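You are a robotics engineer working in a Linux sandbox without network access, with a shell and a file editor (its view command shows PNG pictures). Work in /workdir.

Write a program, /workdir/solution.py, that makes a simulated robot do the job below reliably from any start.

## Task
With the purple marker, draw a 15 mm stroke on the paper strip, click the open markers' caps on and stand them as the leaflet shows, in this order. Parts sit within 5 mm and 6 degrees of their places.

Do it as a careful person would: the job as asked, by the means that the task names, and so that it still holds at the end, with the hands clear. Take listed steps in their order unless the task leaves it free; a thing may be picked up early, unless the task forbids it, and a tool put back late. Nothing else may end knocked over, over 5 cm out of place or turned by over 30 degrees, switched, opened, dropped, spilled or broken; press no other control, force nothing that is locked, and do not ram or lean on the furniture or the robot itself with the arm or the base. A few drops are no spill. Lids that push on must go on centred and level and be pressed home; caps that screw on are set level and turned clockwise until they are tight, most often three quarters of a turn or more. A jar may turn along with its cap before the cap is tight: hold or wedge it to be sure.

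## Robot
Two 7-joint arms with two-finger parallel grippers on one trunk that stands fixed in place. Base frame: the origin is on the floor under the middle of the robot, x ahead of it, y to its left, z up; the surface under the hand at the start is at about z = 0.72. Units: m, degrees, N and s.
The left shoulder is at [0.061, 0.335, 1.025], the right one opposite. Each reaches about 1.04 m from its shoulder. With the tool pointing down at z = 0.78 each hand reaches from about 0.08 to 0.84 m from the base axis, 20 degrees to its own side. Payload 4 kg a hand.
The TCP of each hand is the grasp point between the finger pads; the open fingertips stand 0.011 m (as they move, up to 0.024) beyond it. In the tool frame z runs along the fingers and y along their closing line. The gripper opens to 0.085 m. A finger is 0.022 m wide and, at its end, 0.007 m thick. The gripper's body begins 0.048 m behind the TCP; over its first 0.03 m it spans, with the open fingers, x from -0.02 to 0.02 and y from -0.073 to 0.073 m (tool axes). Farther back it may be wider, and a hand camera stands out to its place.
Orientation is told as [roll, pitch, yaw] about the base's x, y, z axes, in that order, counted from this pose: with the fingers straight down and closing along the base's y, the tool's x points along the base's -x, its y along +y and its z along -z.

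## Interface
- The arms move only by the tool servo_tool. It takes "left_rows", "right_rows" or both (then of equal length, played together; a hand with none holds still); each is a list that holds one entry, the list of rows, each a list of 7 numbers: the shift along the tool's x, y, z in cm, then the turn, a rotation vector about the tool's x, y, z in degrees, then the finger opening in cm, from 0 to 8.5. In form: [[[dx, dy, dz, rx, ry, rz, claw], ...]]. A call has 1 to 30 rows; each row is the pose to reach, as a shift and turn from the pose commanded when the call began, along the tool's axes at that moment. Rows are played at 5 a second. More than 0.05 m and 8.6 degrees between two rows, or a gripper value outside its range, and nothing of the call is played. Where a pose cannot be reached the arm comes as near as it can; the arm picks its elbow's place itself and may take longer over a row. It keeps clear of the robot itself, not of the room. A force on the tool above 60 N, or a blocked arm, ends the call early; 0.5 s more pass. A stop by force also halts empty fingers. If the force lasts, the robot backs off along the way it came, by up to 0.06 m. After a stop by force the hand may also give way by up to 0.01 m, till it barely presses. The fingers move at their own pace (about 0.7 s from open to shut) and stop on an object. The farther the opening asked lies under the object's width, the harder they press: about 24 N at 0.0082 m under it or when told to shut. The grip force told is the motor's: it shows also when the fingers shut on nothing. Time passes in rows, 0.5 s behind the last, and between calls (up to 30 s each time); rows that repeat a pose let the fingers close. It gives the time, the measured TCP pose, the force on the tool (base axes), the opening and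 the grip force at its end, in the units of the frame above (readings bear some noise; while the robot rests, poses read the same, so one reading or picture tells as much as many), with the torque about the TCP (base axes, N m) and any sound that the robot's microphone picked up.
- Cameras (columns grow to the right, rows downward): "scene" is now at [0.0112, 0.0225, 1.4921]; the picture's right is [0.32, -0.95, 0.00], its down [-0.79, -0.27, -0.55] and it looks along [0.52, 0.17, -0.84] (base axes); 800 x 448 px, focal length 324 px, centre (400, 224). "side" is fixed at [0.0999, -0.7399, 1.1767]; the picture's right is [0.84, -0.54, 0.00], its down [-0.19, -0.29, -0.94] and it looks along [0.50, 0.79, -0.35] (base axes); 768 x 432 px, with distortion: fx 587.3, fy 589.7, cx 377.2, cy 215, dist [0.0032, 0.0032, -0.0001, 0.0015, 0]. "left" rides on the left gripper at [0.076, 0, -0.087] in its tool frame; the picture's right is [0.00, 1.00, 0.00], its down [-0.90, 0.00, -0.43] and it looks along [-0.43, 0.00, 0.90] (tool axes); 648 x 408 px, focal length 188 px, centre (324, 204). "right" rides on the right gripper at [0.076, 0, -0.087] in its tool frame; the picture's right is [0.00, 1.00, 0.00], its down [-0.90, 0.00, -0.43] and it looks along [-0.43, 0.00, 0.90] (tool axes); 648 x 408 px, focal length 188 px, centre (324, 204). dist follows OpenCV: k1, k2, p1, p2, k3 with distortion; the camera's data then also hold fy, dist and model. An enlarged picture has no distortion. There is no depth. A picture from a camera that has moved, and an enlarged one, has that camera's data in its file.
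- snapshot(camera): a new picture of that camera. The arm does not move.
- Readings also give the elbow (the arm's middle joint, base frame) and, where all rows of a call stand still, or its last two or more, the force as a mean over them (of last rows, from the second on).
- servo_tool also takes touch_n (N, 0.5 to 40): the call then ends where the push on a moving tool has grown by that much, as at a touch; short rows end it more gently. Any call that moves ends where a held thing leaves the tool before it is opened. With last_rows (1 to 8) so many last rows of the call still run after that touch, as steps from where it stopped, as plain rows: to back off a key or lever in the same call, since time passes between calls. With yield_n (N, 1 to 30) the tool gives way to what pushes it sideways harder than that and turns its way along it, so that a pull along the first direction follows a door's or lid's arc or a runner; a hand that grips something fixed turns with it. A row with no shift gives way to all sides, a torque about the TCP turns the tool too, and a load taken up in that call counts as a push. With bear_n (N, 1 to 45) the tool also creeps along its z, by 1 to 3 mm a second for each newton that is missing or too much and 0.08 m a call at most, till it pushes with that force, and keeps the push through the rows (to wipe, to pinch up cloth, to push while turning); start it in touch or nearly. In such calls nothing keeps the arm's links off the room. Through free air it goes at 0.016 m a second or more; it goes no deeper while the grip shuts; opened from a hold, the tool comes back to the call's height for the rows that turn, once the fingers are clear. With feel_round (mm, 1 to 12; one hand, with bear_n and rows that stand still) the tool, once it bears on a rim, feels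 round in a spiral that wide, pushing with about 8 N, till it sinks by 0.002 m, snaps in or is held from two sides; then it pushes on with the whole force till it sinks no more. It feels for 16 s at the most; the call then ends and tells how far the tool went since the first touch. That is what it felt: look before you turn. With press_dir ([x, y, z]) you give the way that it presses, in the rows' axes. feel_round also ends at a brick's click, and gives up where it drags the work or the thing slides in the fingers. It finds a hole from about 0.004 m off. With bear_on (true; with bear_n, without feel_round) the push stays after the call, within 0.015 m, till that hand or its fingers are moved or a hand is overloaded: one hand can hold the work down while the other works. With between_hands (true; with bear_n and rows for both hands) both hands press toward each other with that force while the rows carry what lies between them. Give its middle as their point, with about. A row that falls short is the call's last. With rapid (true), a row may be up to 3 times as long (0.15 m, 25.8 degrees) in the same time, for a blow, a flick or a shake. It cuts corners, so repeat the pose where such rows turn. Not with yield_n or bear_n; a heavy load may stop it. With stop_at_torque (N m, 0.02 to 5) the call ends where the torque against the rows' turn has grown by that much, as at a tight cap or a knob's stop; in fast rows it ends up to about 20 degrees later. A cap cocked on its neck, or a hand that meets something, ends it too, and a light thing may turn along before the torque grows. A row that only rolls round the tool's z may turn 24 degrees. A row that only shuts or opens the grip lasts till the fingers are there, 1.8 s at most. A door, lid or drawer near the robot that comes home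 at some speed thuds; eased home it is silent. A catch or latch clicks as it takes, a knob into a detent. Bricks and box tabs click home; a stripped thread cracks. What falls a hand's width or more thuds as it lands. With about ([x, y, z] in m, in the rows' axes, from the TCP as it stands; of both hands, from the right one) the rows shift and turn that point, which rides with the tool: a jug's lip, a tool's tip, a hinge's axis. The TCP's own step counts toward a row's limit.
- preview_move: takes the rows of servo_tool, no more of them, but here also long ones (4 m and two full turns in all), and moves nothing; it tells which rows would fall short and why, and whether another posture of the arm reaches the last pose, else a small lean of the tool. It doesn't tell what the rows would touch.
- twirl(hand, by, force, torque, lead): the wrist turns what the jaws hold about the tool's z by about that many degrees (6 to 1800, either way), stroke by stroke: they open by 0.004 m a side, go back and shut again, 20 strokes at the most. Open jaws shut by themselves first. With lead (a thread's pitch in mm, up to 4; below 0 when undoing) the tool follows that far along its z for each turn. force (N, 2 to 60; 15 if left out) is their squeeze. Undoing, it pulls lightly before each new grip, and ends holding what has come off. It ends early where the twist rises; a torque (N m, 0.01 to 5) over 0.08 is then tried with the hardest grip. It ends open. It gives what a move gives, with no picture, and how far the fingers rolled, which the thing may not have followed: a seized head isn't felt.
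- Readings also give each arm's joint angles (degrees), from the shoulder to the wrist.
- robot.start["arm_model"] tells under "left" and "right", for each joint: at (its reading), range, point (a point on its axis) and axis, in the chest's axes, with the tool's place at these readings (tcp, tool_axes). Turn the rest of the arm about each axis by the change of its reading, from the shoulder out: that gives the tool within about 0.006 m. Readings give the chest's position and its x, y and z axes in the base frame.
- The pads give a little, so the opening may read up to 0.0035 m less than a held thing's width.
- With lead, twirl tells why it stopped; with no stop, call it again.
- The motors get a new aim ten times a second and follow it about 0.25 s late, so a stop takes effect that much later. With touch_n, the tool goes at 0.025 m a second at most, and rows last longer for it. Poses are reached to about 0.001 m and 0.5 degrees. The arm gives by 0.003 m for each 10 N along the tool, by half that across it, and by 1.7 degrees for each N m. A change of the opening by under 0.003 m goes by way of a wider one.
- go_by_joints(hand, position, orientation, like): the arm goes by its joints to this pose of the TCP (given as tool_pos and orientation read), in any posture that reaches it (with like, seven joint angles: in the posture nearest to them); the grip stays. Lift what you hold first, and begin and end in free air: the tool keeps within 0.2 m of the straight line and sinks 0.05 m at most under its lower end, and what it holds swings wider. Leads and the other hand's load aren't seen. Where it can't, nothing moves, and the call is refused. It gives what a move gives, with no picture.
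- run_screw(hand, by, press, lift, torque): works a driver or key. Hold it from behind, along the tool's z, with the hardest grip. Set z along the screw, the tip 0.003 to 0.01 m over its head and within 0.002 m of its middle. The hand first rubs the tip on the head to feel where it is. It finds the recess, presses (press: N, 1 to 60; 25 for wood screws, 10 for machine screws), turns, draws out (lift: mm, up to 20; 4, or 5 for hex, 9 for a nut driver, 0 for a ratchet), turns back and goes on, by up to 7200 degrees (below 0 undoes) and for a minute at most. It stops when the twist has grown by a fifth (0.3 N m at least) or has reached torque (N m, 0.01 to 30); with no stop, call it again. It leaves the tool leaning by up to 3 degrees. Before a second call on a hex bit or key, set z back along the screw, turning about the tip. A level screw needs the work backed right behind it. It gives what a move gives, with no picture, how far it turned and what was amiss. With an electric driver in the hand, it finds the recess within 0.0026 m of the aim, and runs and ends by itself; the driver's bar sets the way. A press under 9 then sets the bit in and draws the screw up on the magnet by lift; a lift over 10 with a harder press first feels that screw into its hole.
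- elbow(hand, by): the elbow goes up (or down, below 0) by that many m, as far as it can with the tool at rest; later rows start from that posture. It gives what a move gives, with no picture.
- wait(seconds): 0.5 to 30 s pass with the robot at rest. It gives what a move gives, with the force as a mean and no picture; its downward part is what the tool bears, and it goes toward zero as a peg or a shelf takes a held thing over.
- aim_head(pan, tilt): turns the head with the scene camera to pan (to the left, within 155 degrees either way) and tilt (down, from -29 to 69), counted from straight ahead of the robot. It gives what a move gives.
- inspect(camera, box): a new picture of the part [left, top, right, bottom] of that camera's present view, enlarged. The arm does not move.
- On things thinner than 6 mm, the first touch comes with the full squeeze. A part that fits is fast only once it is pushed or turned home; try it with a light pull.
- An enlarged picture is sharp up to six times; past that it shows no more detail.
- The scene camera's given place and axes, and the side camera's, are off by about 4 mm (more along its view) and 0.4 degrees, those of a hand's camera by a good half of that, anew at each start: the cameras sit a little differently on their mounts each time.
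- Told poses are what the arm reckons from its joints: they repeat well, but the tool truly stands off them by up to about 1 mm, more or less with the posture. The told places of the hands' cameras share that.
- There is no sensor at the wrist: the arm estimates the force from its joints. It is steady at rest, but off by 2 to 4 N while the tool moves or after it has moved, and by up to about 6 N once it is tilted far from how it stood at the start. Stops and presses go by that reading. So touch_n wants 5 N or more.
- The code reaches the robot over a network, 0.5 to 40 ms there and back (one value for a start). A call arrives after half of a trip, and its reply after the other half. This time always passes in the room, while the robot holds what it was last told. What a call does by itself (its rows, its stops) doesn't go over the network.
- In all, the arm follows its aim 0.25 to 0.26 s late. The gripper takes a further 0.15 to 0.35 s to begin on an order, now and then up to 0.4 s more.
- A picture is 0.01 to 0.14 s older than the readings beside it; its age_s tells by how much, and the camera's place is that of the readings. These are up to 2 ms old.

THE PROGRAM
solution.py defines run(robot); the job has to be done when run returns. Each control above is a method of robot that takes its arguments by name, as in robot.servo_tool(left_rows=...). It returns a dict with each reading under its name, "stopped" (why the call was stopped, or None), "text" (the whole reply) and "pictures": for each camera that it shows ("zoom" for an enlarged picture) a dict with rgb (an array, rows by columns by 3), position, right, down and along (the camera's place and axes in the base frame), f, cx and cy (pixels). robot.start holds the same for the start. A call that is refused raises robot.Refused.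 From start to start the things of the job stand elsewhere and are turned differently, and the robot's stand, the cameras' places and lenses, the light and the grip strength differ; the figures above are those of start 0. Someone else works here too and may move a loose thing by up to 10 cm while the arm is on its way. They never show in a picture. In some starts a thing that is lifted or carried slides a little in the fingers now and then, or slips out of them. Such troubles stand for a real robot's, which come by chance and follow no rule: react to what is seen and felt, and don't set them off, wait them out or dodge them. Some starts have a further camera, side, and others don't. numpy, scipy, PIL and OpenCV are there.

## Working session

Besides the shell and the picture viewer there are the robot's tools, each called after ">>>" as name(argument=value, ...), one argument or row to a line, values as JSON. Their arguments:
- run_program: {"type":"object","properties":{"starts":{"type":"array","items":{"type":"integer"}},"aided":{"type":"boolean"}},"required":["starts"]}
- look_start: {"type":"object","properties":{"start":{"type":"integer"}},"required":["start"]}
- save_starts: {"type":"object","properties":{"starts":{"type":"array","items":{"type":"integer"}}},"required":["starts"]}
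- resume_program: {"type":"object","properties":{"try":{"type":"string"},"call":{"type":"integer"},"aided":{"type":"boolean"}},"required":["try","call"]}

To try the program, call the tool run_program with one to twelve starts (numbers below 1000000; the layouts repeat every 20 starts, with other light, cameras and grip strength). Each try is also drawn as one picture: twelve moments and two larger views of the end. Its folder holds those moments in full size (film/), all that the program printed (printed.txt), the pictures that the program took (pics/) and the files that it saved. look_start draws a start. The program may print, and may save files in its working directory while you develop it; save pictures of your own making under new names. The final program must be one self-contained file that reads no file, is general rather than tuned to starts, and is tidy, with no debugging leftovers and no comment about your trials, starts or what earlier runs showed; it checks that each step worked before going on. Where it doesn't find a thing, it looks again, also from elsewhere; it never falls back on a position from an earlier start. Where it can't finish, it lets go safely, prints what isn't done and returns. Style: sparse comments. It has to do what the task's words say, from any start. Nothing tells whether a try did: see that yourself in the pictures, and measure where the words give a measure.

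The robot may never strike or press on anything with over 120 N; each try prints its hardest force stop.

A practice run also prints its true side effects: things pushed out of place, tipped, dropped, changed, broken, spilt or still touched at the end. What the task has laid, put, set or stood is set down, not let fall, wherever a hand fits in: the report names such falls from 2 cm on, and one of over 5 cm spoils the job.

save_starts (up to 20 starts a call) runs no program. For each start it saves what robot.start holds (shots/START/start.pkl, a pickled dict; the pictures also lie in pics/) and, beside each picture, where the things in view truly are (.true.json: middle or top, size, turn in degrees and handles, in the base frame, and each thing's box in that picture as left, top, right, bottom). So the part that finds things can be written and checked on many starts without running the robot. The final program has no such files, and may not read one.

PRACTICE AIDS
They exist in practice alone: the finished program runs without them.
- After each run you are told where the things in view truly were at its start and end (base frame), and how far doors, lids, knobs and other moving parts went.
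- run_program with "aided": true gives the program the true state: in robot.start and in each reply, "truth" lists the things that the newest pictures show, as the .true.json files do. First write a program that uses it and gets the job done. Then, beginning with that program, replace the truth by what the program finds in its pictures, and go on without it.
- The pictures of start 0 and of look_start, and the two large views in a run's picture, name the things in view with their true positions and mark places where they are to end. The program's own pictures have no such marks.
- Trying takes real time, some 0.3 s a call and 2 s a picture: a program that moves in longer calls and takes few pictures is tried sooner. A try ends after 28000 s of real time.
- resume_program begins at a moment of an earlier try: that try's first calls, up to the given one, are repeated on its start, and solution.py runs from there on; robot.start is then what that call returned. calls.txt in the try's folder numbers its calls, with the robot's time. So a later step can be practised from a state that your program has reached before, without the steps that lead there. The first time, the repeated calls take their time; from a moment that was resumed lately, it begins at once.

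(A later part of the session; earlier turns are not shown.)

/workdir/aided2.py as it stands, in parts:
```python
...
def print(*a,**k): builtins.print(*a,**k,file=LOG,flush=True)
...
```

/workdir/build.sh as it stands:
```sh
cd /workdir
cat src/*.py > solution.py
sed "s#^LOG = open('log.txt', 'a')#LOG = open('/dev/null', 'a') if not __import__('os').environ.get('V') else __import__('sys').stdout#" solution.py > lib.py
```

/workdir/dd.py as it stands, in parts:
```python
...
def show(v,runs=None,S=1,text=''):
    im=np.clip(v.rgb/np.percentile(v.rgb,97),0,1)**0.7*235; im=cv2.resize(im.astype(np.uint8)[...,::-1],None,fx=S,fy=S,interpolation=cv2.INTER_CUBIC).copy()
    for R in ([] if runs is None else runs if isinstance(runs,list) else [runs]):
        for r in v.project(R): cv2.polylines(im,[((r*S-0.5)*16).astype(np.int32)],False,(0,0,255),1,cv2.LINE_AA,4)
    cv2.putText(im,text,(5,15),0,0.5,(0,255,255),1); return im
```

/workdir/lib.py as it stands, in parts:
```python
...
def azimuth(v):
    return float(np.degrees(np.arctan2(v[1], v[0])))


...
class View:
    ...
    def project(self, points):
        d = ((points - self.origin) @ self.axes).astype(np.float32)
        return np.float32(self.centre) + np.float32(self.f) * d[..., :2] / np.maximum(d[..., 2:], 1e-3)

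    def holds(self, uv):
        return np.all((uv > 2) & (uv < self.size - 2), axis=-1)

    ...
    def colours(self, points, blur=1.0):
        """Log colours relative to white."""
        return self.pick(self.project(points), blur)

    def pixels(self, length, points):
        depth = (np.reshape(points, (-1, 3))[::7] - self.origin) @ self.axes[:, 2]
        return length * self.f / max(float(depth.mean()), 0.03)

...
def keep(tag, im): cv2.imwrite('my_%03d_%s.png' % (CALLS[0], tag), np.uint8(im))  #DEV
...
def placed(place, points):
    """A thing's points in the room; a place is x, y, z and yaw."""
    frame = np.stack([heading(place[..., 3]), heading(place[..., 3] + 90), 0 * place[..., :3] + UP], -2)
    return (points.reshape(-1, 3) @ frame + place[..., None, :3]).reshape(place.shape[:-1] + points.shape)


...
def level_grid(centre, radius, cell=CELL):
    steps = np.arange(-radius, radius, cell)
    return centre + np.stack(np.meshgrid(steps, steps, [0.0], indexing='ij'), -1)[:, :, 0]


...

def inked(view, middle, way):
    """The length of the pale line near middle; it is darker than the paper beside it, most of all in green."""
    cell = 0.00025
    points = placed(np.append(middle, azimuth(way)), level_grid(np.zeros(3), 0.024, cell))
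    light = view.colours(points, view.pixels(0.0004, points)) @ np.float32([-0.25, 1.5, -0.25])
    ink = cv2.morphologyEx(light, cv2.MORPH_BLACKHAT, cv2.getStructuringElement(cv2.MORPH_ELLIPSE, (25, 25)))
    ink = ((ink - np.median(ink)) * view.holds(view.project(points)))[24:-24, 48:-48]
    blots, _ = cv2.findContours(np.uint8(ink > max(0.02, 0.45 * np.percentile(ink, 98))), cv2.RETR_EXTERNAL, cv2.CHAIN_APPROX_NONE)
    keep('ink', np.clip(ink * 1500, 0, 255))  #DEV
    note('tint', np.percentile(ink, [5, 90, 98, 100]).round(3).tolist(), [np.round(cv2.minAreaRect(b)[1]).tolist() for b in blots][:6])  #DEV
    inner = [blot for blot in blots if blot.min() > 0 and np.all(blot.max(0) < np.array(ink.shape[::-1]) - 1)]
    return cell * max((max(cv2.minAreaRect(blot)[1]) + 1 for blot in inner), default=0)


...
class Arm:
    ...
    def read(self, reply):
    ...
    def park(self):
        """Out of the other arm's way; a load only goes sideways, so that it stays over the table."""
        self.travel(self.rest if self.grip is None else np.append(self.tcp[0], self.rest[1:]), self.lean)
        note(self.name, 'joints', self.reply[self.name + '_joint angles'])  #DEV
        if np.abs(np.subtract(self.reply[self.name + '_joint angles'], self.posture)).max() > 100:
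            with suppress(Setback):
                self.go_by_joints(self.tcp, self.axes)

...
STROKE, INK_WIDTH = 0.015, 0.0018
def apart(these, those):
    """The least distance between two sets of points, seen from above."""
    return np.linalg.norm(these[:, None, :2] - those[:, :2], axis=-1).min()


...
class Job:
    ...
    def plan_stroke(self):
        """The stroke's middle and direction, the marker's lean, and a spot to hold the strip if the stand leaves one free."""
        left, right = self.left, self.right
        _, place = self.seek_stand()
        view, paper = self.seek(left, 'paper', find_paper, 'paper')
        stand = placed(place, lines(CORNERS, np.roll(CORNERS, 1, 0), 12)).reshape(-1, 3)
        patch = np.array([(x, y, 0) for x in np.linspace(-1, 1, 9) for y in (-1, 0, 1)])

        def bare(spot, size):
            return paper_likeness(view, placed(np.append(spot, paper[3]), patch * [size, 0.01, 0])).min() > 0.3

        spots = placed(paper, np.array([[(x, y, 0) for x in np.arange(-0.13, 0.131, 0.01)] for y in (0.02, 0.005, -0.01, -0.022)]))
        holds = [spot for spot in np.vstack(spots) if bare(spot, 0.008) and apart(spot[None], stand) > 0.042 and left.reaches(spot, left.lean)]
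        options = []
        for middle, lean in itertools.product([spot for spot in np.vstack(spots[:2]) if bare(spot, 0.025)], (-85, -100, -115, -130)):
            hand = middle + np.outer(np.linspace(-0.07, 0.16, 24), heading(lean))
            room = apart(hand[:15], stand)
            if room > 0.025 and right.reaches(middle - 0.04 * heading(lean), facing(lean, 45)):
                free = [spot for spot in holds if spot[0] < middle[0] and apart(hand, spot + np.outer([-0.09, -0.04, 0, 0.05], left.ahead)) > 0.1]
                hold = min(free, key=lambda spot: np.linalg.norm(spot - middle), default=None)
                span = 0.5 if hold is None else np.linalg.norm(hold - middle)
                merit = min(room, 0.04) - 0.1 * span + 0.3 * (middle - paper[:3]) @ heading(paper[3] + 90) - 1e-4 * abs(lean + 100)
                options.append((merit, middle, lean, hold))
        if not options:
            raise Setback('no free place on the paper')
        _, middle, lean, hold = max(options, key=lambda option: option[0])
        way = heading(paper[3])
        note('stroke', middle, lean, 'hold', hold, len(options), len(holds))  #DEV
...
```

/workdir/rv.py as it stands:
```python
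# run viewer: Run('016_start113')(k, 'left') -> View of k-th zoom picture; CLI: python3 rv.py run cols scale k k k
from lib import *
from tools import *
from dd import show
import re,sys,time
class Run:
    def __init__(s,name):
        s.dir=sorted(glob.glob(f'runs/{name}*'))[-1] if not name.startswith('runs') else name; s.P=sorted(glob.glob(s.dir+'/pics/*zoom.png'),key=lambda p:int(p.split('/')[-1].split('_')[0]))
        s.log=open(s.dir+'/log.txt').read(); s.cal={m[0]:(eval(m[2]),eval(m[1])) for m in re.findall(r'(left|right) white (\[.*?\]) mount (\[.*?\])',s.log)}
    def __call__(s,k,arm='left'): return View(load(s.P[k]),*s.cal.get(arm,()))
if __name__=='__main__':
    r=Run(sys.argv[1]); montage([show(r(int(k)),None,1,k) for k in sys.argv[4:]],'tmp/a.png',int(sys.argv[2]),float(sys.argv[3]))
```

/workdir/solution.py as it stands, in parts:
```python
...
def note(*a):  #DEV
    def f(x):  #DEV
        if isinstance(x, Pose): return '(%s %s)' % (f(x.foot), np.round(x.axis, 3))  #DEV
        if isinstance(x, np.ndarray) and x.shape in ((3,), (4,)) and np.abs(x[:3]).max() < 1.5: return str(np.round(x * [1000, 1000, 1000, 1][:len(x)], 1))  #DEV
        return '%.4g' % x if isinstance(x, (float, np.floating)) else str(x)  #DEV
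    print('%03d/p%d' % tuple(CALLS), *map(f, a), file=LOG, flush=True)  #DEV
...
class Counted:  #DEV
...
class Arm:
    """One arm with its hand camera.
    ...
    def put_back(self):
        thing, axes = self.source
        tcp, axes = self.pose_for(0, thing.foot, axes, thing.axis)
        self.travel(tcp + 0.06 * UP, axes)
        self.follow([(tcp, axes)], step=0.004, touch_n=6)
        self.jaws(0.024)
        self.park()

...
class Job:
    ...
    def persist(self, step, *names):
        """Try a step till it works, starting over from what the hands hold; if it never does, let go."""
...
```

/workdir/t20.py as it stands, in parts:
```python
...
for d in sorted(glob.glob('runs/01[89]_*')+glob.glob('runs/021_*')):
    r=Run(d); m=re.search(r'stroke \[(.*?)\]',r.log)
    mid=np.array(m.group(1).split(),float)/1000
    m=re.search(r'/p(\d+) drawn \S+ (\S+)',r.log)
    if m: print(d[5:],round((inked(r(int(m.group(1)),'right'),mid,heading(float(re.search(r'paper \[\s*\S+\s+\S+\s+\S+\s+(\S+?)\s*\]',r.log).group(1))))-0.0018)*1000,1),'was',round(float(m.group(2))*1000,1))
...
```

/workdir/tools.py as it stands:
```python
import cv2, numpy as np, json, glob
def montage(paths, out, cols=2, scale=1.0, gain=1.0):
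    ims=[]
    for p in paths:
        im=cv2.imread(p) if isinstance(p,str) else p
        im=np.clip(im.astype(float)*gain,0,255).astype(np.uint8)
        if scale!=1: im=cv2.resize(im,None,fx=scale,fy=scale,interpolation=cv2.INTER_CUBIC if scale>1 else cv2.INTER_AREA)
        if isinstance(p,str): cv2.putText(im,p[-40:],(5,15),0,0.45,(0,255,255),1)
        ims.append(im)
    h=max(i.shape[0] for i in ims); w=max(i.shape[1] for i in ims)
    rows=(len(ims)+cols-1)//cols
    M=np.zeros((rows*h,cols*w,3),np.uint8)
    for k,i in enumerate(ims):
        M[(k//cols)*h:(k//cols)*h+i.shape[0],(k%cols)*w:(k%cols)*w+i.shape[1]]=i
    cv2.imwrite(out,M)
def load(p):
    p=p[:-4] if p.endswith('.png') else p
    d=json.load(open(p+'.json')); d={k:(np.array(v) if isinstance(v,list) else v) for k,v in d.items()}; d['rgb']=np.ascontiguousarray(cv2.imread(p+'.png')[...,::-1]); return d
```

```bash
cd /workdir && mkdir -p keep/src_026 && cp src/*.py keep/src_026/ && cp solution.py keep/solution_026.py; for d in runs/026*; do echo ${d#*start} $(grep -h " stroke \| drawn \| hold \[\| touch " $d/log.txt | cut -d' ' -f2- | tr -s ' ' | tr '\n' '|' | cut -c1-330); done; echo; sed -n '/ stroke /,/purple cap close/p' runs/026_start98006/log.txt | grep -v " cap \[" | cut -c1-200; grep -B3 -A3 SETBACK runs/026_start964983/log.txt | cut -c1-200
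```

```text
386428 stroke [678. -58. 721.] -100 hold [518. -73. 721.] 117 73|hold [-0.7 -1.4 3.3] [0.9, -1.4, 6.2]|touch [0.1 0.6 0.2] [-0.8, -0.1, -1.4] [0.8, -0.5, 6.9]|drawn 0.0006 0.01602|
394801 stroke [ 750.9 -108.5 721. ] -100 hold [ 592.7 -146.8 721. ] 67 10|hold [ 2.3 -2.4 3.2] [0.1, 2.1, 6.6]|touch [0.4 0.3 0.7] [-0.7, 0.4, 3.4] [-1.0, 4.6, 6.6]|drawn 0.0006 -0.0018|touch [0.1 0.6 0.9] [-1.8, -0.3, 4.5] [-1.2, 3.9, 7.5]|drawn 0.001 0.0002|touch [ 0. -0.2 0.6] [-1.7, 0.3, 3.3] [-0.7, 2.3, 5.8]|drawn 0.002 0.01893|
529922 stroke [743. 92.3 721. ] -115 hold [573.2 101.2 721. ] 34 91|hold [ 1.6 -0.7 3.3] [-1.6, 1.5, 7.4]|touch [-0.9 -0.3 -0.7] [-0.3, -0.2, 0.3] [-2.7, 0.1, 6.6]|drawn 0.0006 0.01499|
670307 stroke [704. 42. 721.] -100 hold [544. 42. 721.] 161 84|hold [ 0.9 -1.4 3.1] [-0.1, 1.4, 6.6]|touch [-0.1 -0.2 -0.6] [-0.1, -0.6, 3.1] [1.0, 1.2, 6.2]|drawn 0.0006 0.01584|
754725 stroke [708. 42. 721.] -100 hold [548. 27. 721.] 92 79|hold [1.2 0.3 3.1] [-1.0, 0.9, 7.2]|touch [-0.6 0.7 -0.1] [-0.9, -1.3, 1.1] [-2.1, 0.3, 8.0]|drawn 0.0006 0.01645|
876440 stroke [694. 88. 721.] -100 hold [534. 58. 721.] 90 77|hold [-1.2 0.4 3. ] [0.4, -1.6, 6.5]|touch [0.4 0.2 1.1] [-3.7, 2.0, -2.2] [-0.6, 0.8, 5.9]|drawn 0.0006 0.01621|
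910629 stroke [764. 0. 721.] -115 hold [594. 0. 721.] 140 60|hold [0.5 0.1 2.8] [-0.3, -1.8, 5.6]|touch [ 0.9 -0.2 0.2] [0.5, 1.7, 1.8] [0.6, -0.5, 7.9]|drawn 0.0006 0.01565|
914624 stroke [704. -8. 721.] -100 hold [544. -8. 721.] 107 74|hold [ 1.5 -0.5 3. ] [-3.2, 0.3, 6.7]|touch [-0.2 0.5 -0.7] [-1.1, -0.8, 2.7] [-2.0, -0.1, 6.9]|drawn 0.0006 0.01616|
964983 stroke [771.6 32.2 721. ] -115 hold [601.8 23.3 721. ] 27 37|hold [ 0.7 -0.4 2.5] [1.1, 1.6, 6.5]|touch [ 0.4 0.2 -0.1] [-2.0, -0.1, -0.3] [-1.1, 0.3, 6.9]|drawn 0.0006 0.01595|
98006 stroke [748. -58. 721.] -100 hold [548. -58. 721.] 32 2|hold [2.1 1.1 3.2] [-0.3, -0.2, 7.2]|touch [ 0.1 0. -0.5] [0.3, -2.3, 3.1] [-1.8, -0.2, 7.1]|drawn 0.0006 0.01555|

035/p11 stroke [748. -58. 721.] -100 hold [548. -58. 721.] 32 2
039/p11 hold [2.1 1.1 3.2] [-0.3, -0.2, 7.2]
045/p12   >> servo_tool t 88.1 stopped in row 18 (right hand): the force on the tool changed by as much as was asked; the commanded pose now lies on the row's line, as far along as the tool got None
045/p12 right not arrived [ 0.1  0.  11.5] 
045/p12 touch [ 0.1  0.  -0.5] [0.3, -2.3, 3.1] [-1.8, -0.2, 7.1]
047/p13 tint [-0.004, 0.008, 0.074, 0.123] [[68.0, 16.0]]
047/p13 drawn 0.0006 0.01555
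048/p13 right joints [17.6, 41.1, 28.6, 58.1, -21.0, 64.7, 7.2]
049/p13 left joints [-33.4, 3.4, -15.5, 113.4, -16.8, 49.6, 52.8]
056/p16 purple cap close [572.8 306.1 728. ] 0.564
048/p13 tint [-0.002, 0.006, 0.074, 0.175] [[70.0, 10.0]]
048/p13 drawn 0.0006 0.01595
049/p13 right not arrived [ -2.1 206.2  -2. ] [10.9, 67.4, 20.8, 1.8, -43.3, 96.2, -82.0]
049/p13 SETBACK () a move of the right arm was refused: it found no way there; nothing moved
052/p13 left joints [-35.5, 2.8, -17.4, 112.5, -16.5, 51.2, 51.9]
054/p13 right not arrived [ -1.6  -0.4 -42.5] [10.7, 67.0, 20.7, 1.2, -43.5, 96.9, -82.5]
056/p13 right joints [27.6, 68.2, 107.2, 47.9, -92.5, 98.4, 22.5]
```

```bash
cd /workdir && grep " stand \[\| hole \[\|paper \[" runs/026_start98006/log.txt | cut -c1-70 | head -14; ls runs/026_start98006/film | head -20; grep "drawn\|tint" runs/026_start394801/log.txt | cut -c1-150; cat > t37.py <<'E'
from rv import *
r=Run('026_start394801'); ks=[int(k) for k in re.findall(r'/p(\d+) drawn',r.log)]
ims=[]
for k in [ks[0]-1]+ks:
    v=r(k,'right'); im=v.raw[...,::-1].astype(float); lo,hi=np.percentile(im,[30,99]); im=np.clip((im-hi)*3+235,0,255).astype(np.uint8).copy(); cv2.putText(im,str(k),(5,15),0,0.5,(0,255,255),1); ims.append(im)
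montage(ims,'tmp/a.png',2,0.8)
E
python3 t37.py
```

```text
014/p4 empty stand [628.1  -3.4 766.3 104.5] [0.6, 0.48, 0.45, 0.37, 0
016/p5 empty stand [627.8  -3.5 765.7 104.4] [0.62, 0.49, 0.39, 0.35, 
031/p9 stand [627.9  -3.6 765.6 104.2] 0.6021 0.6931
033/p10 paper [672. -78. 721.   0.] 0.5624
035/p11 paper [678. -78. 721.   0.] 0.5828
080/p21 stand [631.1  -0.6 765.7 107.1] 0.6137 0.7011
083/p22 purple hole [631.4  -0.6 765.3 107.2] 0.5908 0.7613 ([-43.9   
124/p30 stand [631.1  -0.4 765.6 107.1] 0.6116 0.6927
127/p31 yellow hole [631.   -0.8 765.5 107.1] 0.6291 0.7534 ([-43.8   
166/p39 stand [631.2  -0.7 765.6 107.2] 0.6012 0.7196
169/p40 orange hole [631.   -0.6 765.6 107.2] 0.6467 0.8488 ([-44.7   
215/p50 stand [631.6  -0.8 765.6 107.4] 0.5985 0.7674
218/p51 pink hole [631.   -0.9 765.3 107.3] 0.5741 0.8691 ([-38.1   0.
258/p59 stand [631.2  -0.6 765.4 107.5] 0.594 0.7661
00_0s.png
01_27s.png
02_64s.png
03_91s.png
04_125s.png
05_176s.png
06_219s.png
07_307s.png
08_386s.png
09_485s.png
10_667s.png
11_714s.png
048/p13 tint [-0.0, 0.004, 0.063, 0.119] [[10.0, 72.0]]
048/p13 drawn 0.0006 -0.0018
052/p14 tint [-0.001, 0.003, 0.008, 0.03] [[7.0, 4.0], [0.0, 0.0]]
052/p14 drawn 0.001 0.0002
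056/p15 tint [-0.001, 0.016, 0.231, 0.305] [[82.0, 10.0]]
056/p15 drawn 0.002 0.01893
```

View /workdir/tmp/a.png

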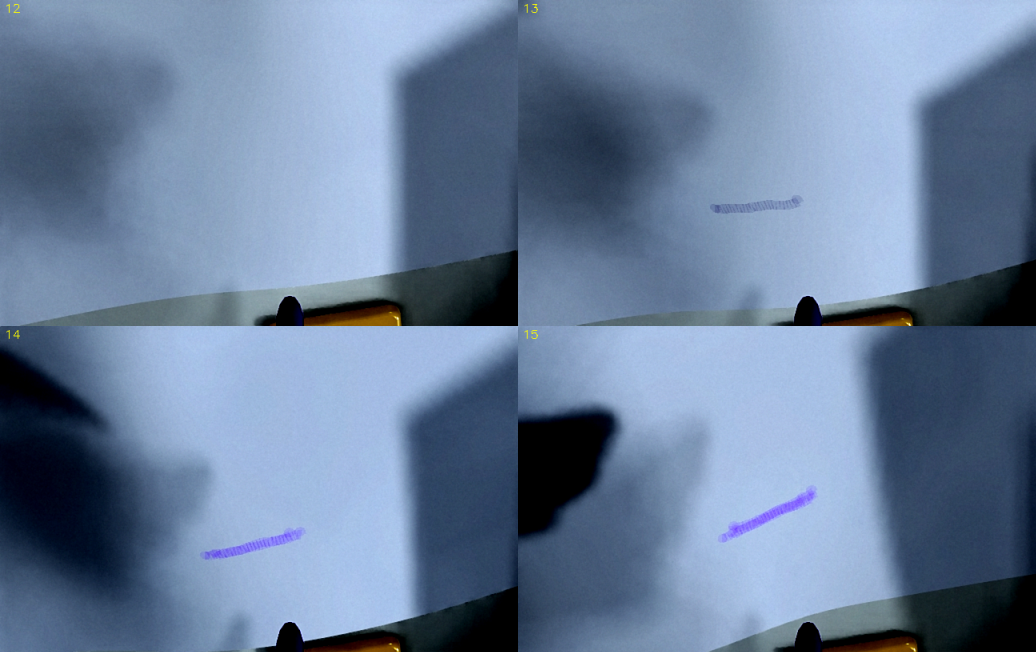

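```bash
cd /workdir && sed -n '33,52p' runs/026_start98006/calls.txt | tr '\n' ';'; cat > t37.py <<'E'
from rv import *
r=Run('026_start98006')
ims=[cv2.resize(cv2.imread(r.dir+'/film/'+f),(648,408)) for f in('02_64s.png','03_91s.png')]+[show(r(11),None,1,'11'),show(r(12,'right'),None,1,'12'),show(r(13,'right'),None,1,'13'),show(r(21),None,1,'21')]
montage(ims,'tmp/a.png',2,0.85)
E
python3 t37.py
```

```text
33 63.8 s inspect;34 65.4 s servo_tool;35 65.4 s inspect;36 67.8 s servo_tool;37 69.7 s servo_tool;38 71.6 s servo_tool;39 73.9 s servo_tool;40 77.7 s servo_tool;41 79.2 s servo_tool;42 81.9 s servo_tool;43 81.9 s inspect;44 84.1 s servo_tool;45 88.1 s servo_tool;46 91.1 s servo_tool;47 91.1 s inspect;48 95.8 s servo_tool;49 100.9 s servo_tool;50 102.0 s servo_tool;51 102.0 s inspect;52 106.1 s servo_tool;
```

View /workdir/tmp/a.png

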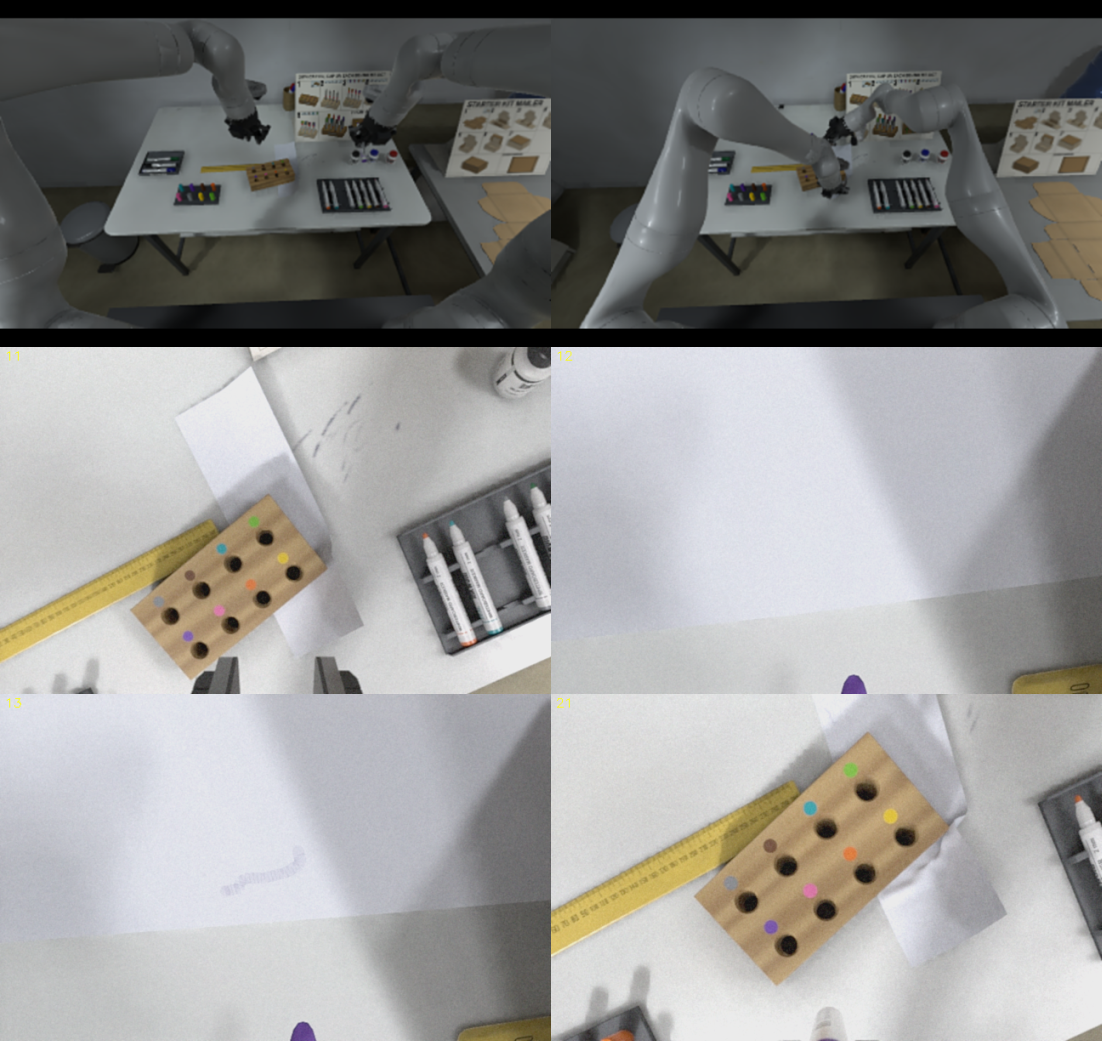

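```bash
cd /workdir && ls runs/026_start98006 runs/019_start206; python3 -c "
import cv2;print(cv2.imread('runs/026_start98006/film/04_125s.png').shape)"; grep " stand \[\| stroke \| hold \|drawn" runs/019_start206/log.txt runs/018_start206/log.txt | cut -c1-120 | head; sed -n '50,80p' runs/026_start98006/calls.txt | tr '\n' ';'; cat > t37.py <<'E'
from rv import *
r=Run('026_start98006')
ims=[cv2.resize(cv2.imread(r.dir+'/film/'+f)[130:290,290:544],(648,408),interpolation=cv2.INTER_CUBIC) for f in('02_64s.png','04_125s.png')]+[show(r(k),None,1,str(k)) for k in(17,18)]
montage(ims,'tmp/a.png',2,0.8)
E
python3 t37.py
```

```text
runs/019_start206:
calls.txt
film
film.png
log.txt
my_040_ink.png
pics
printed.txt
solution.py

runs/026_start98006:
calls.txt
film
film.png
log.txt
my_047_ink.png
pics
printed.txt
solution.py
(400, 640, 3)
runs/019_start206/log.txt:012/p4 empty stand [628.9  -3.1 766.3 104.6] [0.6, 0.49, 0.45, 0.37, 0.41, 0.4, 0.4, 0.35, 0.4
runs/019_start206/log.txt:014/p5 empty stand [628.7  -2.9 765.6 104.3] [0.62, 0.49, 0.45, 0.38, 0.4, 0.4, 0.39, 0.36, 0.
runs/019_start206/log.txt:027/p9 stand [628.7  -2.8 765.7 104.3] 0.6143 0.6964
runs/019_start206/log.txt:031/p11 stroke [752. -58. 721.] -100 hold None 29 0
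runs/019_start206/log.txt:040/p13 drawn 0.001 0.01495
runs/018_start206/log.txt:012/p4 empty stand [629.2  -3.  766.3 104.5] [0.59, 0.49, 0.45, 0.37, 0.41, 0.41, 0.4, 0.35, 0
runs/018_start206/log.txt:014/p5 empty stand [628.8  -3.2 765.7 104.3] [0.62, 0.49, 0.39, 0.36, 0.4, 0.4, 0.45, 0.37, 0.
runs/018_start206/log.txt:027/p9 stand [628.7  -3.  765.7 104.3] 0.617 0.7459
runs/018_start206/log.txt:032/p11 stroke [747. -58. 721.] -100 0.04446 71
runs/018_start206/log.txt:040/p13 drawn 0.002 0.01245
50 102.0 s servo_tool;51 102.0 s inspect;52 106.1 s servo_tool;53 106.1 s inspect;54 109.8 s servo_tool;55 112.3 s servo_tool;56 112.3 s inspect;57 113.3 s servo_tool;58 115.2 s servo_tool;59 117.7 s servo_tool;60 119.0 s servo_tool;61 121.1 s servo_tool;62 125.3 s servo_tool;63 126.2 s servo_tool;64 128.7 s servo_tool;65 128.8 s inspect;66 128.8 s inspect;67 130.4 s servo_tool;68 131.2 s servo_tool;69 131.9 s servo_tool;70 131.9 s inspect;71 131.9 s inspect;72 133.8 s servo_tool;73 136.3 s servo_tool;74 138.0 s servo_tool;75 139.2 s servo_tool;76 143.7 s servo_tool;77 149.0 s go_by_joints;78 150.0 s wait;79 151.1 s servo_tool;80 151.1 s inspect;
```

View /workdir/tmp/a.png

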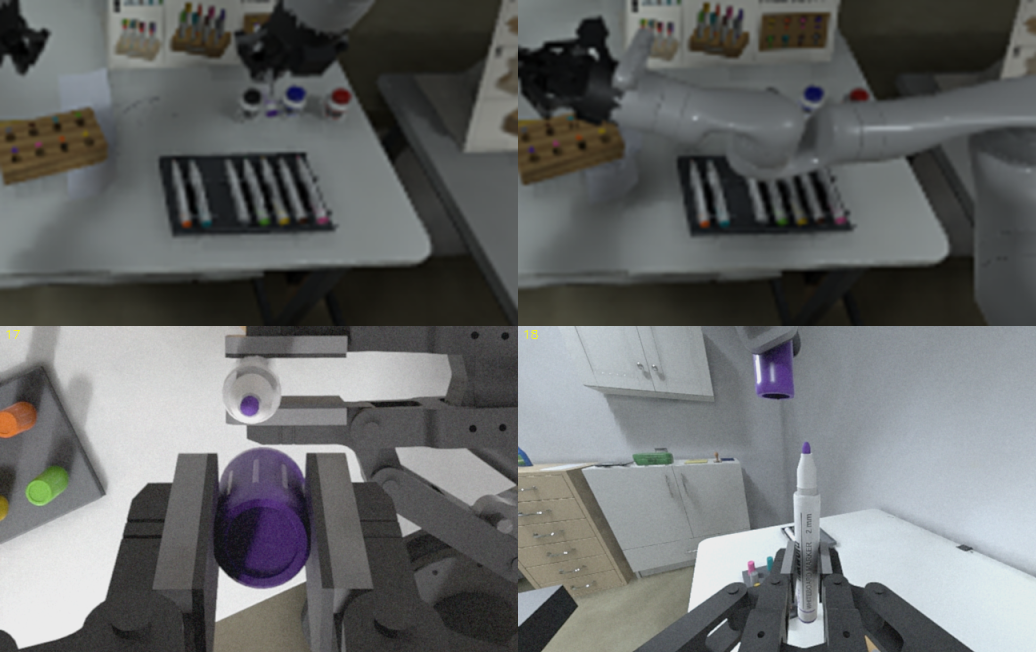

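```bash
cd /workdir && for d in runs/026*; do echo ${d#*start} $(grep -c go_by_joints $d/calls.txt); done | tr '\n' ';'; echo; grep "right joints" runs/026_start98006/log.txt | sed -n '2,8p'; grep "left joints" runs/026_start98006/log.txt | sed -n '2,6p'; cat > drawonly.py <<'E'

def run(robot):
    raw = robot
    robot = Counted(robot)
    job = Job(robot)
    all(job.persist(step) for step in (job.left.prepare, job.right.prepare, job.read_dots))
    _command = Arm.command
    def command(self, *a, **k):
        _command(self, *a, **k)
        if TRACE:
            t = {x['name']: x for x in raw.inspect(camera='scene', box=[250, 60, 650, 340]).get('truth', [])}
            p, s = t.get('paper strip', {}), t.get('bamboo stand', {})
            note('TRUE', self.name, self.tcp, s.get('centre'), s.get('yaw'), [v for k, v in p.items() if 'corner' in k])
    Arm.command = command
    job.persist(job.draw)
    job.right.put_back()
E
(cat src/*.py drawonly.py; echo "TRACE = True") > solution.py
```

```text
386428 3;394801 8;529922 7;670307 8;754725 9;876440 8;910629 7;914624 8;964983 7;98006 8;
048/p13 right joints [17.6, 41.1, 28.6, 58.1, -21.0, 64.7, 7.2]
076/p20 right joints [-120.7, -0.8, -126.0, 114.6, 1.6, 45.3, -6.5]
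109/p27 right joints [-26.1, 13.4, -41.0, 103.4, 17.5, 47.9, -22.5]
119/p29 right joints [-93.3, -5.5, -94.5, 114.7, -7.2, 45.2, 1.7]
153/p36 right joints [-26.5, 13.6, -42.1, 103.7, 18.9, 47.6, -23.8]
163/p38 right joints [-69.8, 9.3, -87.0, 114.8, 20.0, 46.7, -26.9]
195/p45 right joints [-44.8, 23.0, -71.1, 103.6, 36.4, 53.6, -39.0]
049/p13 left joints [-33.4, 3.4, -15.5, 113.4, -16.8, 49.6, 52.8]
061/p16 left joints [-27.8, 19.2, -20.3, 93.1, -5.8, 52.3, 37.8]
089/p23 left joints [-35.7, 2.7, -17.3, 113.0, -16.8, 50.8, 52.7]
099/p25 left joints [-33.3, 13.8, -23.3, 100.6, -8.0, 50.4, 40.5]
133/p32 left joints [-40.5, 2.4, -22.9, 112.5, -15.8, 51.2, 51.1]
```

>>> run_program(
  starts=[98006],
  aided=true,
)

```text
start 98006: the program ran to its end; ended at 114 s after 85 calls; force stops 0; side effects: none; picture: runs/027_start98006/film.png
truly, at the start (base frame, m): purple marker middle [0.529, -0.279, 0.738], turned -90.0 degrees; paper strip middle [0.675, -0.078, 0.728], its own corners [[0.526, -0.034, 0.724], [0.536, -0.114, 0.769], [0.824, -0.12, 0.742], [0.821, -0.026, 0.724]], 96% lying open; bamboo stand middle [0.628, -0.004, 0.743], turned 104.0 degrees; yellow marker middle [0.528, -0.372, 0.738], turned -90.0 degrees; orange marker middle [0.529, -0.217, 0.738], turned -90.0 degrees; pink marker middle [0.528, -0.434, 0.738], turned -90.0 degrees; lime marker middle [0.529, -0.341, 0.738], turned -90.0 degrees; teal marker middle [0.529, -0.248, 0.738], turned -90.0 degrees; brown marker middle [0.528, -0.402, 0.738], turned -90.0 degrees; grey marker middle [0.529, -0.31, 0.738], turned -90.0 degrees; yellow marker cap middle [0.529, 0.264, 0.745], turned -90.0 degrees; orange marker cap middle [0.573, 0.222, 0.745], turned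 -90.0 degrees; pink marker cap middle [0.53, 0.348, 0.745], turned -90.0 degrees; purple marker cap middle [0.573, 0.306, 0.745], turned -90.0 degrees; lime marker cap middle [0.529, 0.222, 0.745], turned -90.0 degrees; teal marker cap middle [0.574, 0.348, 0.745], turned -90.0 degrees
truly, at the end (base frame, m): purple marker middle [0.529, -0.28, 0.738], turned -90.0 degrees; paper strip middle [0.639, -0.085, 0.727], its own corners [[0.502, -0.046, 0.722], [0.511, -0.117, 0.778], [0.789, -0.115, 0.734], [0.777, -0.021, 0.72]], 90% lying open; bamboo stand middle [0.632, -0.001, 0.743], turned 107.0 degrees; yellow marker middle [0.528, -0.373, 0.738], turned -90.0 degrees; orange marker middle [0.529, -0.218, 0.738], turned -90.0 degrees; pink marker middle [0.528, -0.435, 0.738], turned -90.0 degrees; lime marker middle [0.529, -0.342, 0.738], turned -90.0 degrees; teal marker middle [0.529, -0.248, 0.738], turned -90.0 degrees; brown marker middle [0.528, -0.402, 0.738], turned -90.0 degrees; grey marker middle [0.529, -0.309, 0.738], turned -90.0 degrees; yellow marker cap middle [0.529, 0.264, 0.745], turned -90.0 degrees; orange marker cap middle [0.573, 0.222, 0.745], turned -90.0 degrees; pink marker cap middle [0.53, 0.348, 0.745], turned -90.0 degrees; purple marker cap middle [0.573, 0.306, 0.745], turned -90.0 degrees; lime marker cap middle [0.529, 0.222, 0.745], turned -90.0 degrees; teal marker cap middle [0.574, 0.348, 0.745], turned -90.0 degrees
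```

```bash
cd /workdir && grep "TRUE\| hold \|touch\|drawn" runs/027_start98006/log.txt | cut -c1-200 | tail -22
```

```text
035/p10 TRUE left [ 580.3  -31.5 1020. ] [0.628, -0.004, 0.743] 104 [[[0.824, -0.12, 0.742], [0.821, -0.026, 0.724], [0.526, -0.034, 0.724], [0.536, -0.114, 0.769]], [[0.526, -0.034, 0.724], [0.536, -
036/p11 stroke [748. -58. 721.] -100 hold [548. -58. 721.] 31 1
037/p11 TRUE left [ 540.6  -54.5 1020. ] [0.628, -0.004, 0.743] 104 [[[0.824, -0.12, 0.742], [0.821, -0.026, 0.724], [0.526, -0.034, 0.724], [0.536, -0.114, 0.769]], [[0.526, -0.034, 0.724], [0.536, -
038/p11 TRUE left [540.6 -54.5 783.6] [0.628, -0.004, 0.743] 104 [[[0.824, -0.12, 0.742], [0.821, -0.026, 0.724], [0.526, -0.034, 0.724], [0.536, -0.114, 0.769]], [[0.526, -0.034, 0.724], [0.536, -0.1
039/p11 TRUE left [540.6 -54.5 749.6] [0.628, -0.004, 0.743] 104 [[[0.822, -0.124, 0.74], [0.821, -0.03, 0.723], [0.524, -0.036, 0.722], [0.543, -0.106, 0.78]], [[0.524, -0.036, 0.722], [0.543, -0.106
040/p11 TRUE left [540.6 -54.5 749.6] [0.629, -0.003, 0.743] 105 [[[0.819, -0.13, 0.731], [0.819, -0.034, 0.722], [0.523, -0.039, 0.72], [0.546, -0.101, 0.781]], [[0.523, -0.039, 0.72], [0.546, -0.101
040/p11 hold [ 0.4 -0.7  2.8] [-1.1, 0.8, 7.1]
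041/p11 TRUE right [ 747.7  -16.9 1020. ] [0.629, -0.003, 0.743] 105 [[[0.813, -0.13, 0.738], [0.814, -0.035, 0.723], [0.524, -0.039, 0.72], [0.535, -0.084, 0.757]], [[0.524, -0.039, 0.72], [0.549, -0
042/p11 TRUE right [747.7 -16.9 873.9] [0.629, -0.003, 0.743] 105 [[[0.813, -0.127, 0.739], [0.811, -0.032, 0.723], [0.525, -0.038, 0.72], [0.535, -0.083, 0.757]], [[0.525, -0.038, 0.72], [0.549, -0.0
043/p11 TRUE right [747.7 -16.9 818.9] [0.63, -0.002, 0.743] 105 [[[0.81, -0.115, 0.737], [0.802, -0.021, 0.72], [0.526, -0.037, 0.72], [0.537, -0.102, 0.78]], [[0.526, -0.037, 0.72], [0.537, -0.102, 
045/p12 TRUE right [747.7 -16.9 795.9] [0.63, -0.002, 0.743] 106 [[[0.808, -0.11, 0.735], [0.797, -0.016, 0.72], [0.527, -0.036, 0.72], [0.534, -0.101, 0.78]], [[0.527, -0.036, 0.72], [0.534, -0.101, 
046/p12 TRUE right [747.3 -17.1 784.6] [0.63, -0.002, 0.743] 106 [[[0.802, -0.107, 0.735], [0.789, -0.014, 0.72], [0.53, -0.034, 0.72], [0.527, -0.08, 0.757]], [[0.53, -0.034, 0.72], [0.539, -0.087, 0
046/p12 touch [-0.4 -0.2  0.7] [1.5, -0.8, 4.1] [-1.3, -0.4, 6.2]
047/p12 TRUE right [747.7 -16.9 818.9] [0.631, -0.001, 0.743] 106 [[[0.797, -0.105, 0.734], [0.781, -0.011, 0.72], [0.532, -0.033, 0.72], [0.532, -0.089, 0.786]], [[0.532, -0.033, 0.72], [0.532, -0.08
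048/p13 drawn 0.0006 0.01855
049/p13 TRUE right [ 748.3 -280.  1020. ] [0.632, -0.001, 0.743] 107 [[[0.792, -0.109, 0.731], [0.776, -0.014, 0.723], [0.534, -0.033, 0.72], [0.521, -0.091, 0.784]], [[0.534, -0.033, 0.72], [0.521, -
050/p13 TRUE left [ 440.5  379.6 1011.2] [0.632, -0.001, 0.743] 107 [[[0.789, -0.115, 0.734], [0.777, -0.021, 0.72], [0.502, -0.046, 0.722], [0.511, -0.117, 0.778]], [[0.502, -0.046, 0.722], [0.511, -
051/p13 TRUE right [ 520.8 -279.3 1020. ] [0.632, -0.001, 0.743] 107 [[[0.789, -0.115, 0.734], [0.777, -0.021, 0.72], [0.502, -0.046, 0.722], [0.511, -0.117, 0.778]], [[0.502, -0.046, 0.722], [0.511, 
052/p13 TRUE right [ 520.8 -279.3  813.6] [0.632, -0.001, 0.743] 107 [[[0.789, -0.115, 0.734], [0.777, -0.021, 0.72], [0.502, -0.046, 0.722], [0.511, -0.117, 0.778]], [[0.502, -0.046, 0.722], [0.511, 
053/p13 TRUE right [ 520.8 -279.3  753.6] [0.632, -0.001, 0.743] 107 [[[0.789, -0.115, 0.734], [0.777, -0.021, 0.72], [0.502, -0.046, 0.722], [0.511, -0.117, 0.778]], [[0.502, -0.046, 0.722], [0.511, 
054/p13 TRUE right [ 520.8 -279.3  753.6] [0.632, -0.001, 0.743] 107 [[[0.789, -0.115, 0.734], [0.777, -0.021, 0.72], [0.502, -0.046, 0.722], [0.511, -0.117, 0.778]], [[0.502, -0.046, 0.722], [0.511, 
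055/p13 TRUE right [ 440. -280. 1020.] [0.632, -0.001, 0.743] 107 [[[0.789, -0.115, 0.734], [0.777, -0.021, 0.72], [0.502, -0.046, 0.722], [0.511, -0.117, 0.778]], [[0.502, -0.046, 0.722], [0.511, -0.
```

```bash
cd /workdir && cp lib.py /tmp/oldlib.py && python3 - <<'E'
p='src/d_find.py'; s=open(p).read()
old=s[s.index("def inked("):]
new='''def inked(view, middle, way):
    """The length of the pale line near middle; it is darker than the paper beside it, most of all in green."""
    cell = 0.00025
    points = placed(np.append(middle, azimuth(way)), level_grid(np.zeros(3), 0.03, cell))
    light = view.colours(points, view.pixels(0.0004, points)) @ np.float32([-0.25, 1.5, -0.25])
    ink = cv2.morphologyEx(light, cv2.MORPH_BLACKHAT, cv2.getStructuringElement(cv2.MORPH_ELLIPSE, (25, 25)))
    ink = ((ink - np.median(ink)) * view.holds(view.project(points)))[24:-24, 24:-24]
    blots, _ = cv2.findContours(np.uint8(ink > np.clip(0.45 * np.percentile(ink, 99), 0.02, 0.04)), cv2.RETR_EXTERNAL, cv2.CHAIN_APPROX_NONE)
    keep('ink', np.clip(ink * 1500, 0, 255))  #DEV
    note('tint', np.percentile(ink, [5, 90, 99, 100]).round(3).tolist(), [np.round(cv2.minAreaRect(b)[1]).tolist() for b in blots][:6])  #DEV
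    inner = [blot for blot in blots if blot.min() > 0 and blot.max() < len(ink) - 1]
    return cell * max((max(cv2.minAreaRect(blot)[1]) + 1 for blot in inner), default=0)
'''
s=s.replace(old,new); open(p,'w').write(s)

p='src/g_job.py'; s=open(p).read()
s=s.replace('''                free = [spot for spot in holds if spot[0] < middle[0] and apart(hand, spot + np.outer([-0.09, -0.04, 0, 0.05], left.ahead)) > 0.1]
''','''                free = [spot for spot in holds if spot[0] < middle[0] and apart(np.linspace(spot, middle), stand) > 0.02
                        and apart(hand, spot + np.outer([-0.09, -0.04, 0, 0.05], left.ahead)) > 0.1]
''')
s=s.replace('''"""The stroke's middle and direction, the marker's lean, and a spot to hold the strip if the stand leaves one free."""''','''"""The stroke's middle and direction, the marker's lean, and a spot to hold the strip unless the stand pins it."""''')
open(p,'w').write(s)
p='src/f_arm.py'; s=open(p).read()
s=s.replace("np.append(self.tcp[0], self.rest[1:])","np.append(min(self.tcp[0], 0.62), self.rest[1:])")
open(p,'w').write(s)
E
sh build.sh; cat > t38.py <<'E'
from rv import *
import lib
lib.keep=lambda *a:None
for d in sorted(glob.glob('runs/019*')+glob.glob('runs/02[016]*')):
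    r=Run(d); m=re.search(r' stroke \[(.*?)\]',r.log)
    if not m: continue
    mid=np.array([float(x) for x in m[1].split()])/1000; D=re.findall(r'/p(\d+) drawn \S+ (\S+)',r.log)
    if not D: continue
    way=np.array([1.,0,0])
    print(d[5:].replace('_start',':'),'blank %.1f'%(1000*inked(r(int(D[0][0])-1,'right'),mid,way)),*['%.1f>%.1f'%(1000*float(l),1000*(inked(r(int(k),'right'),mid,way)-INK_WIDTH)) for k,l in D],end=' | ')
E
python3 t38.py
```

```text
019:201 blank 1.6 15.7>16.0 | 019:204 blank 0.0 17.9>18.1 | 019:205 blank 1.3 16.4>16.7 | 019:206 blank 12.4 14.9>15.2 | 019:209 blank 5.1 15.1>15.6 | 021:210 blank 2.6 16.7>17.0 | 021:211 blank 2.1 -1.3>16.5 15.7>16.4 | 021:212 blank 5.2 16.7>17.0 | 021:213 blank 1.8 15.7>15.7 | 021:214 blank 0.0 0.2>16.7 16.5>17.0 | 021:215 blank 0.6 14.9>15.3 | 021:216 blank 0.8 16.8>17.1 | 021:217 blank 0.0 15.2>15.5 | 021:218 blank 4.0 15.2>15.7 | 021:219 blank 0.0 15.3>15.6 | 026:386428 blank 0.0 16.0>16.2 | 026:394801 blank 0.5 -1.8>16.6 0.2>20.1 18.9>20.4 | 026:529922 blank 2.9 15.0>15.3 | 026:670307 blank 0.0 15.8>15.9 | 026:754725 blank 3.8 16.4>16.4 | 026:876440 blank 1.0 16.2>16.2 | 026:910629 blank 0.0 15.7>15.6 | 026:914624 blank 0.2 16.2>16.4 | 026:964983 blank 2.3 15.9>16.2 | 026:98006 blank 6.5 15.5>15.6 | 
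```

```bash
cd /workdir; ls runs | head -14; ls runs/00[1-4]*/pics | head -40; ls tmp | head -60
```

```text
002_start0
003_start0
004_start0
005_start0
006_start0
007_start20
007_start21
007_start22
008_start10
008_start11
008_start13
008_start14
008_start16
008_start19
runs/002_start0/pics:
000_left.json
000_left.png
000_right.json
000_right.png
000_scene.json
000_scene.png
000_side.json
000_side.png
001_zoom.json
001_zoom.png
003_right.json
003_right.png
004_zoom.json
004_zoom.png
008_right.json
008_right.png
009_zoom.json
009_zoom.png
010_zoom.json
010_zoom.png
011_zoom.json
011_zoom.png
015_left.json
015_left.png
016_zoom.json
016_zoom.png
018_left.json
018_left.png
019_zoom.json
019_zoom.png
022_left.json
022_left.png
023_zoom.json
023_zoom.png
024_zoom.json
024_zoom.png
025_zoom.json
025_zoom.png

A.npy
A.pkl
a.png
b.png
c.png
cands.pkl
has.pkl
layouts.txt
m.png
m2.png
places.pkl
places2.pkl
side0.png
side1.png
side2.png
side3.png
```

```bash
cd /workdir && python3 -c "
from tools import *
montage(['runs/002_start0/pics/%03d_zoom.png'%k for k in (1,9,10,11)],'tmp/a.png',2,0.9)"
```

```text
(no output)
```

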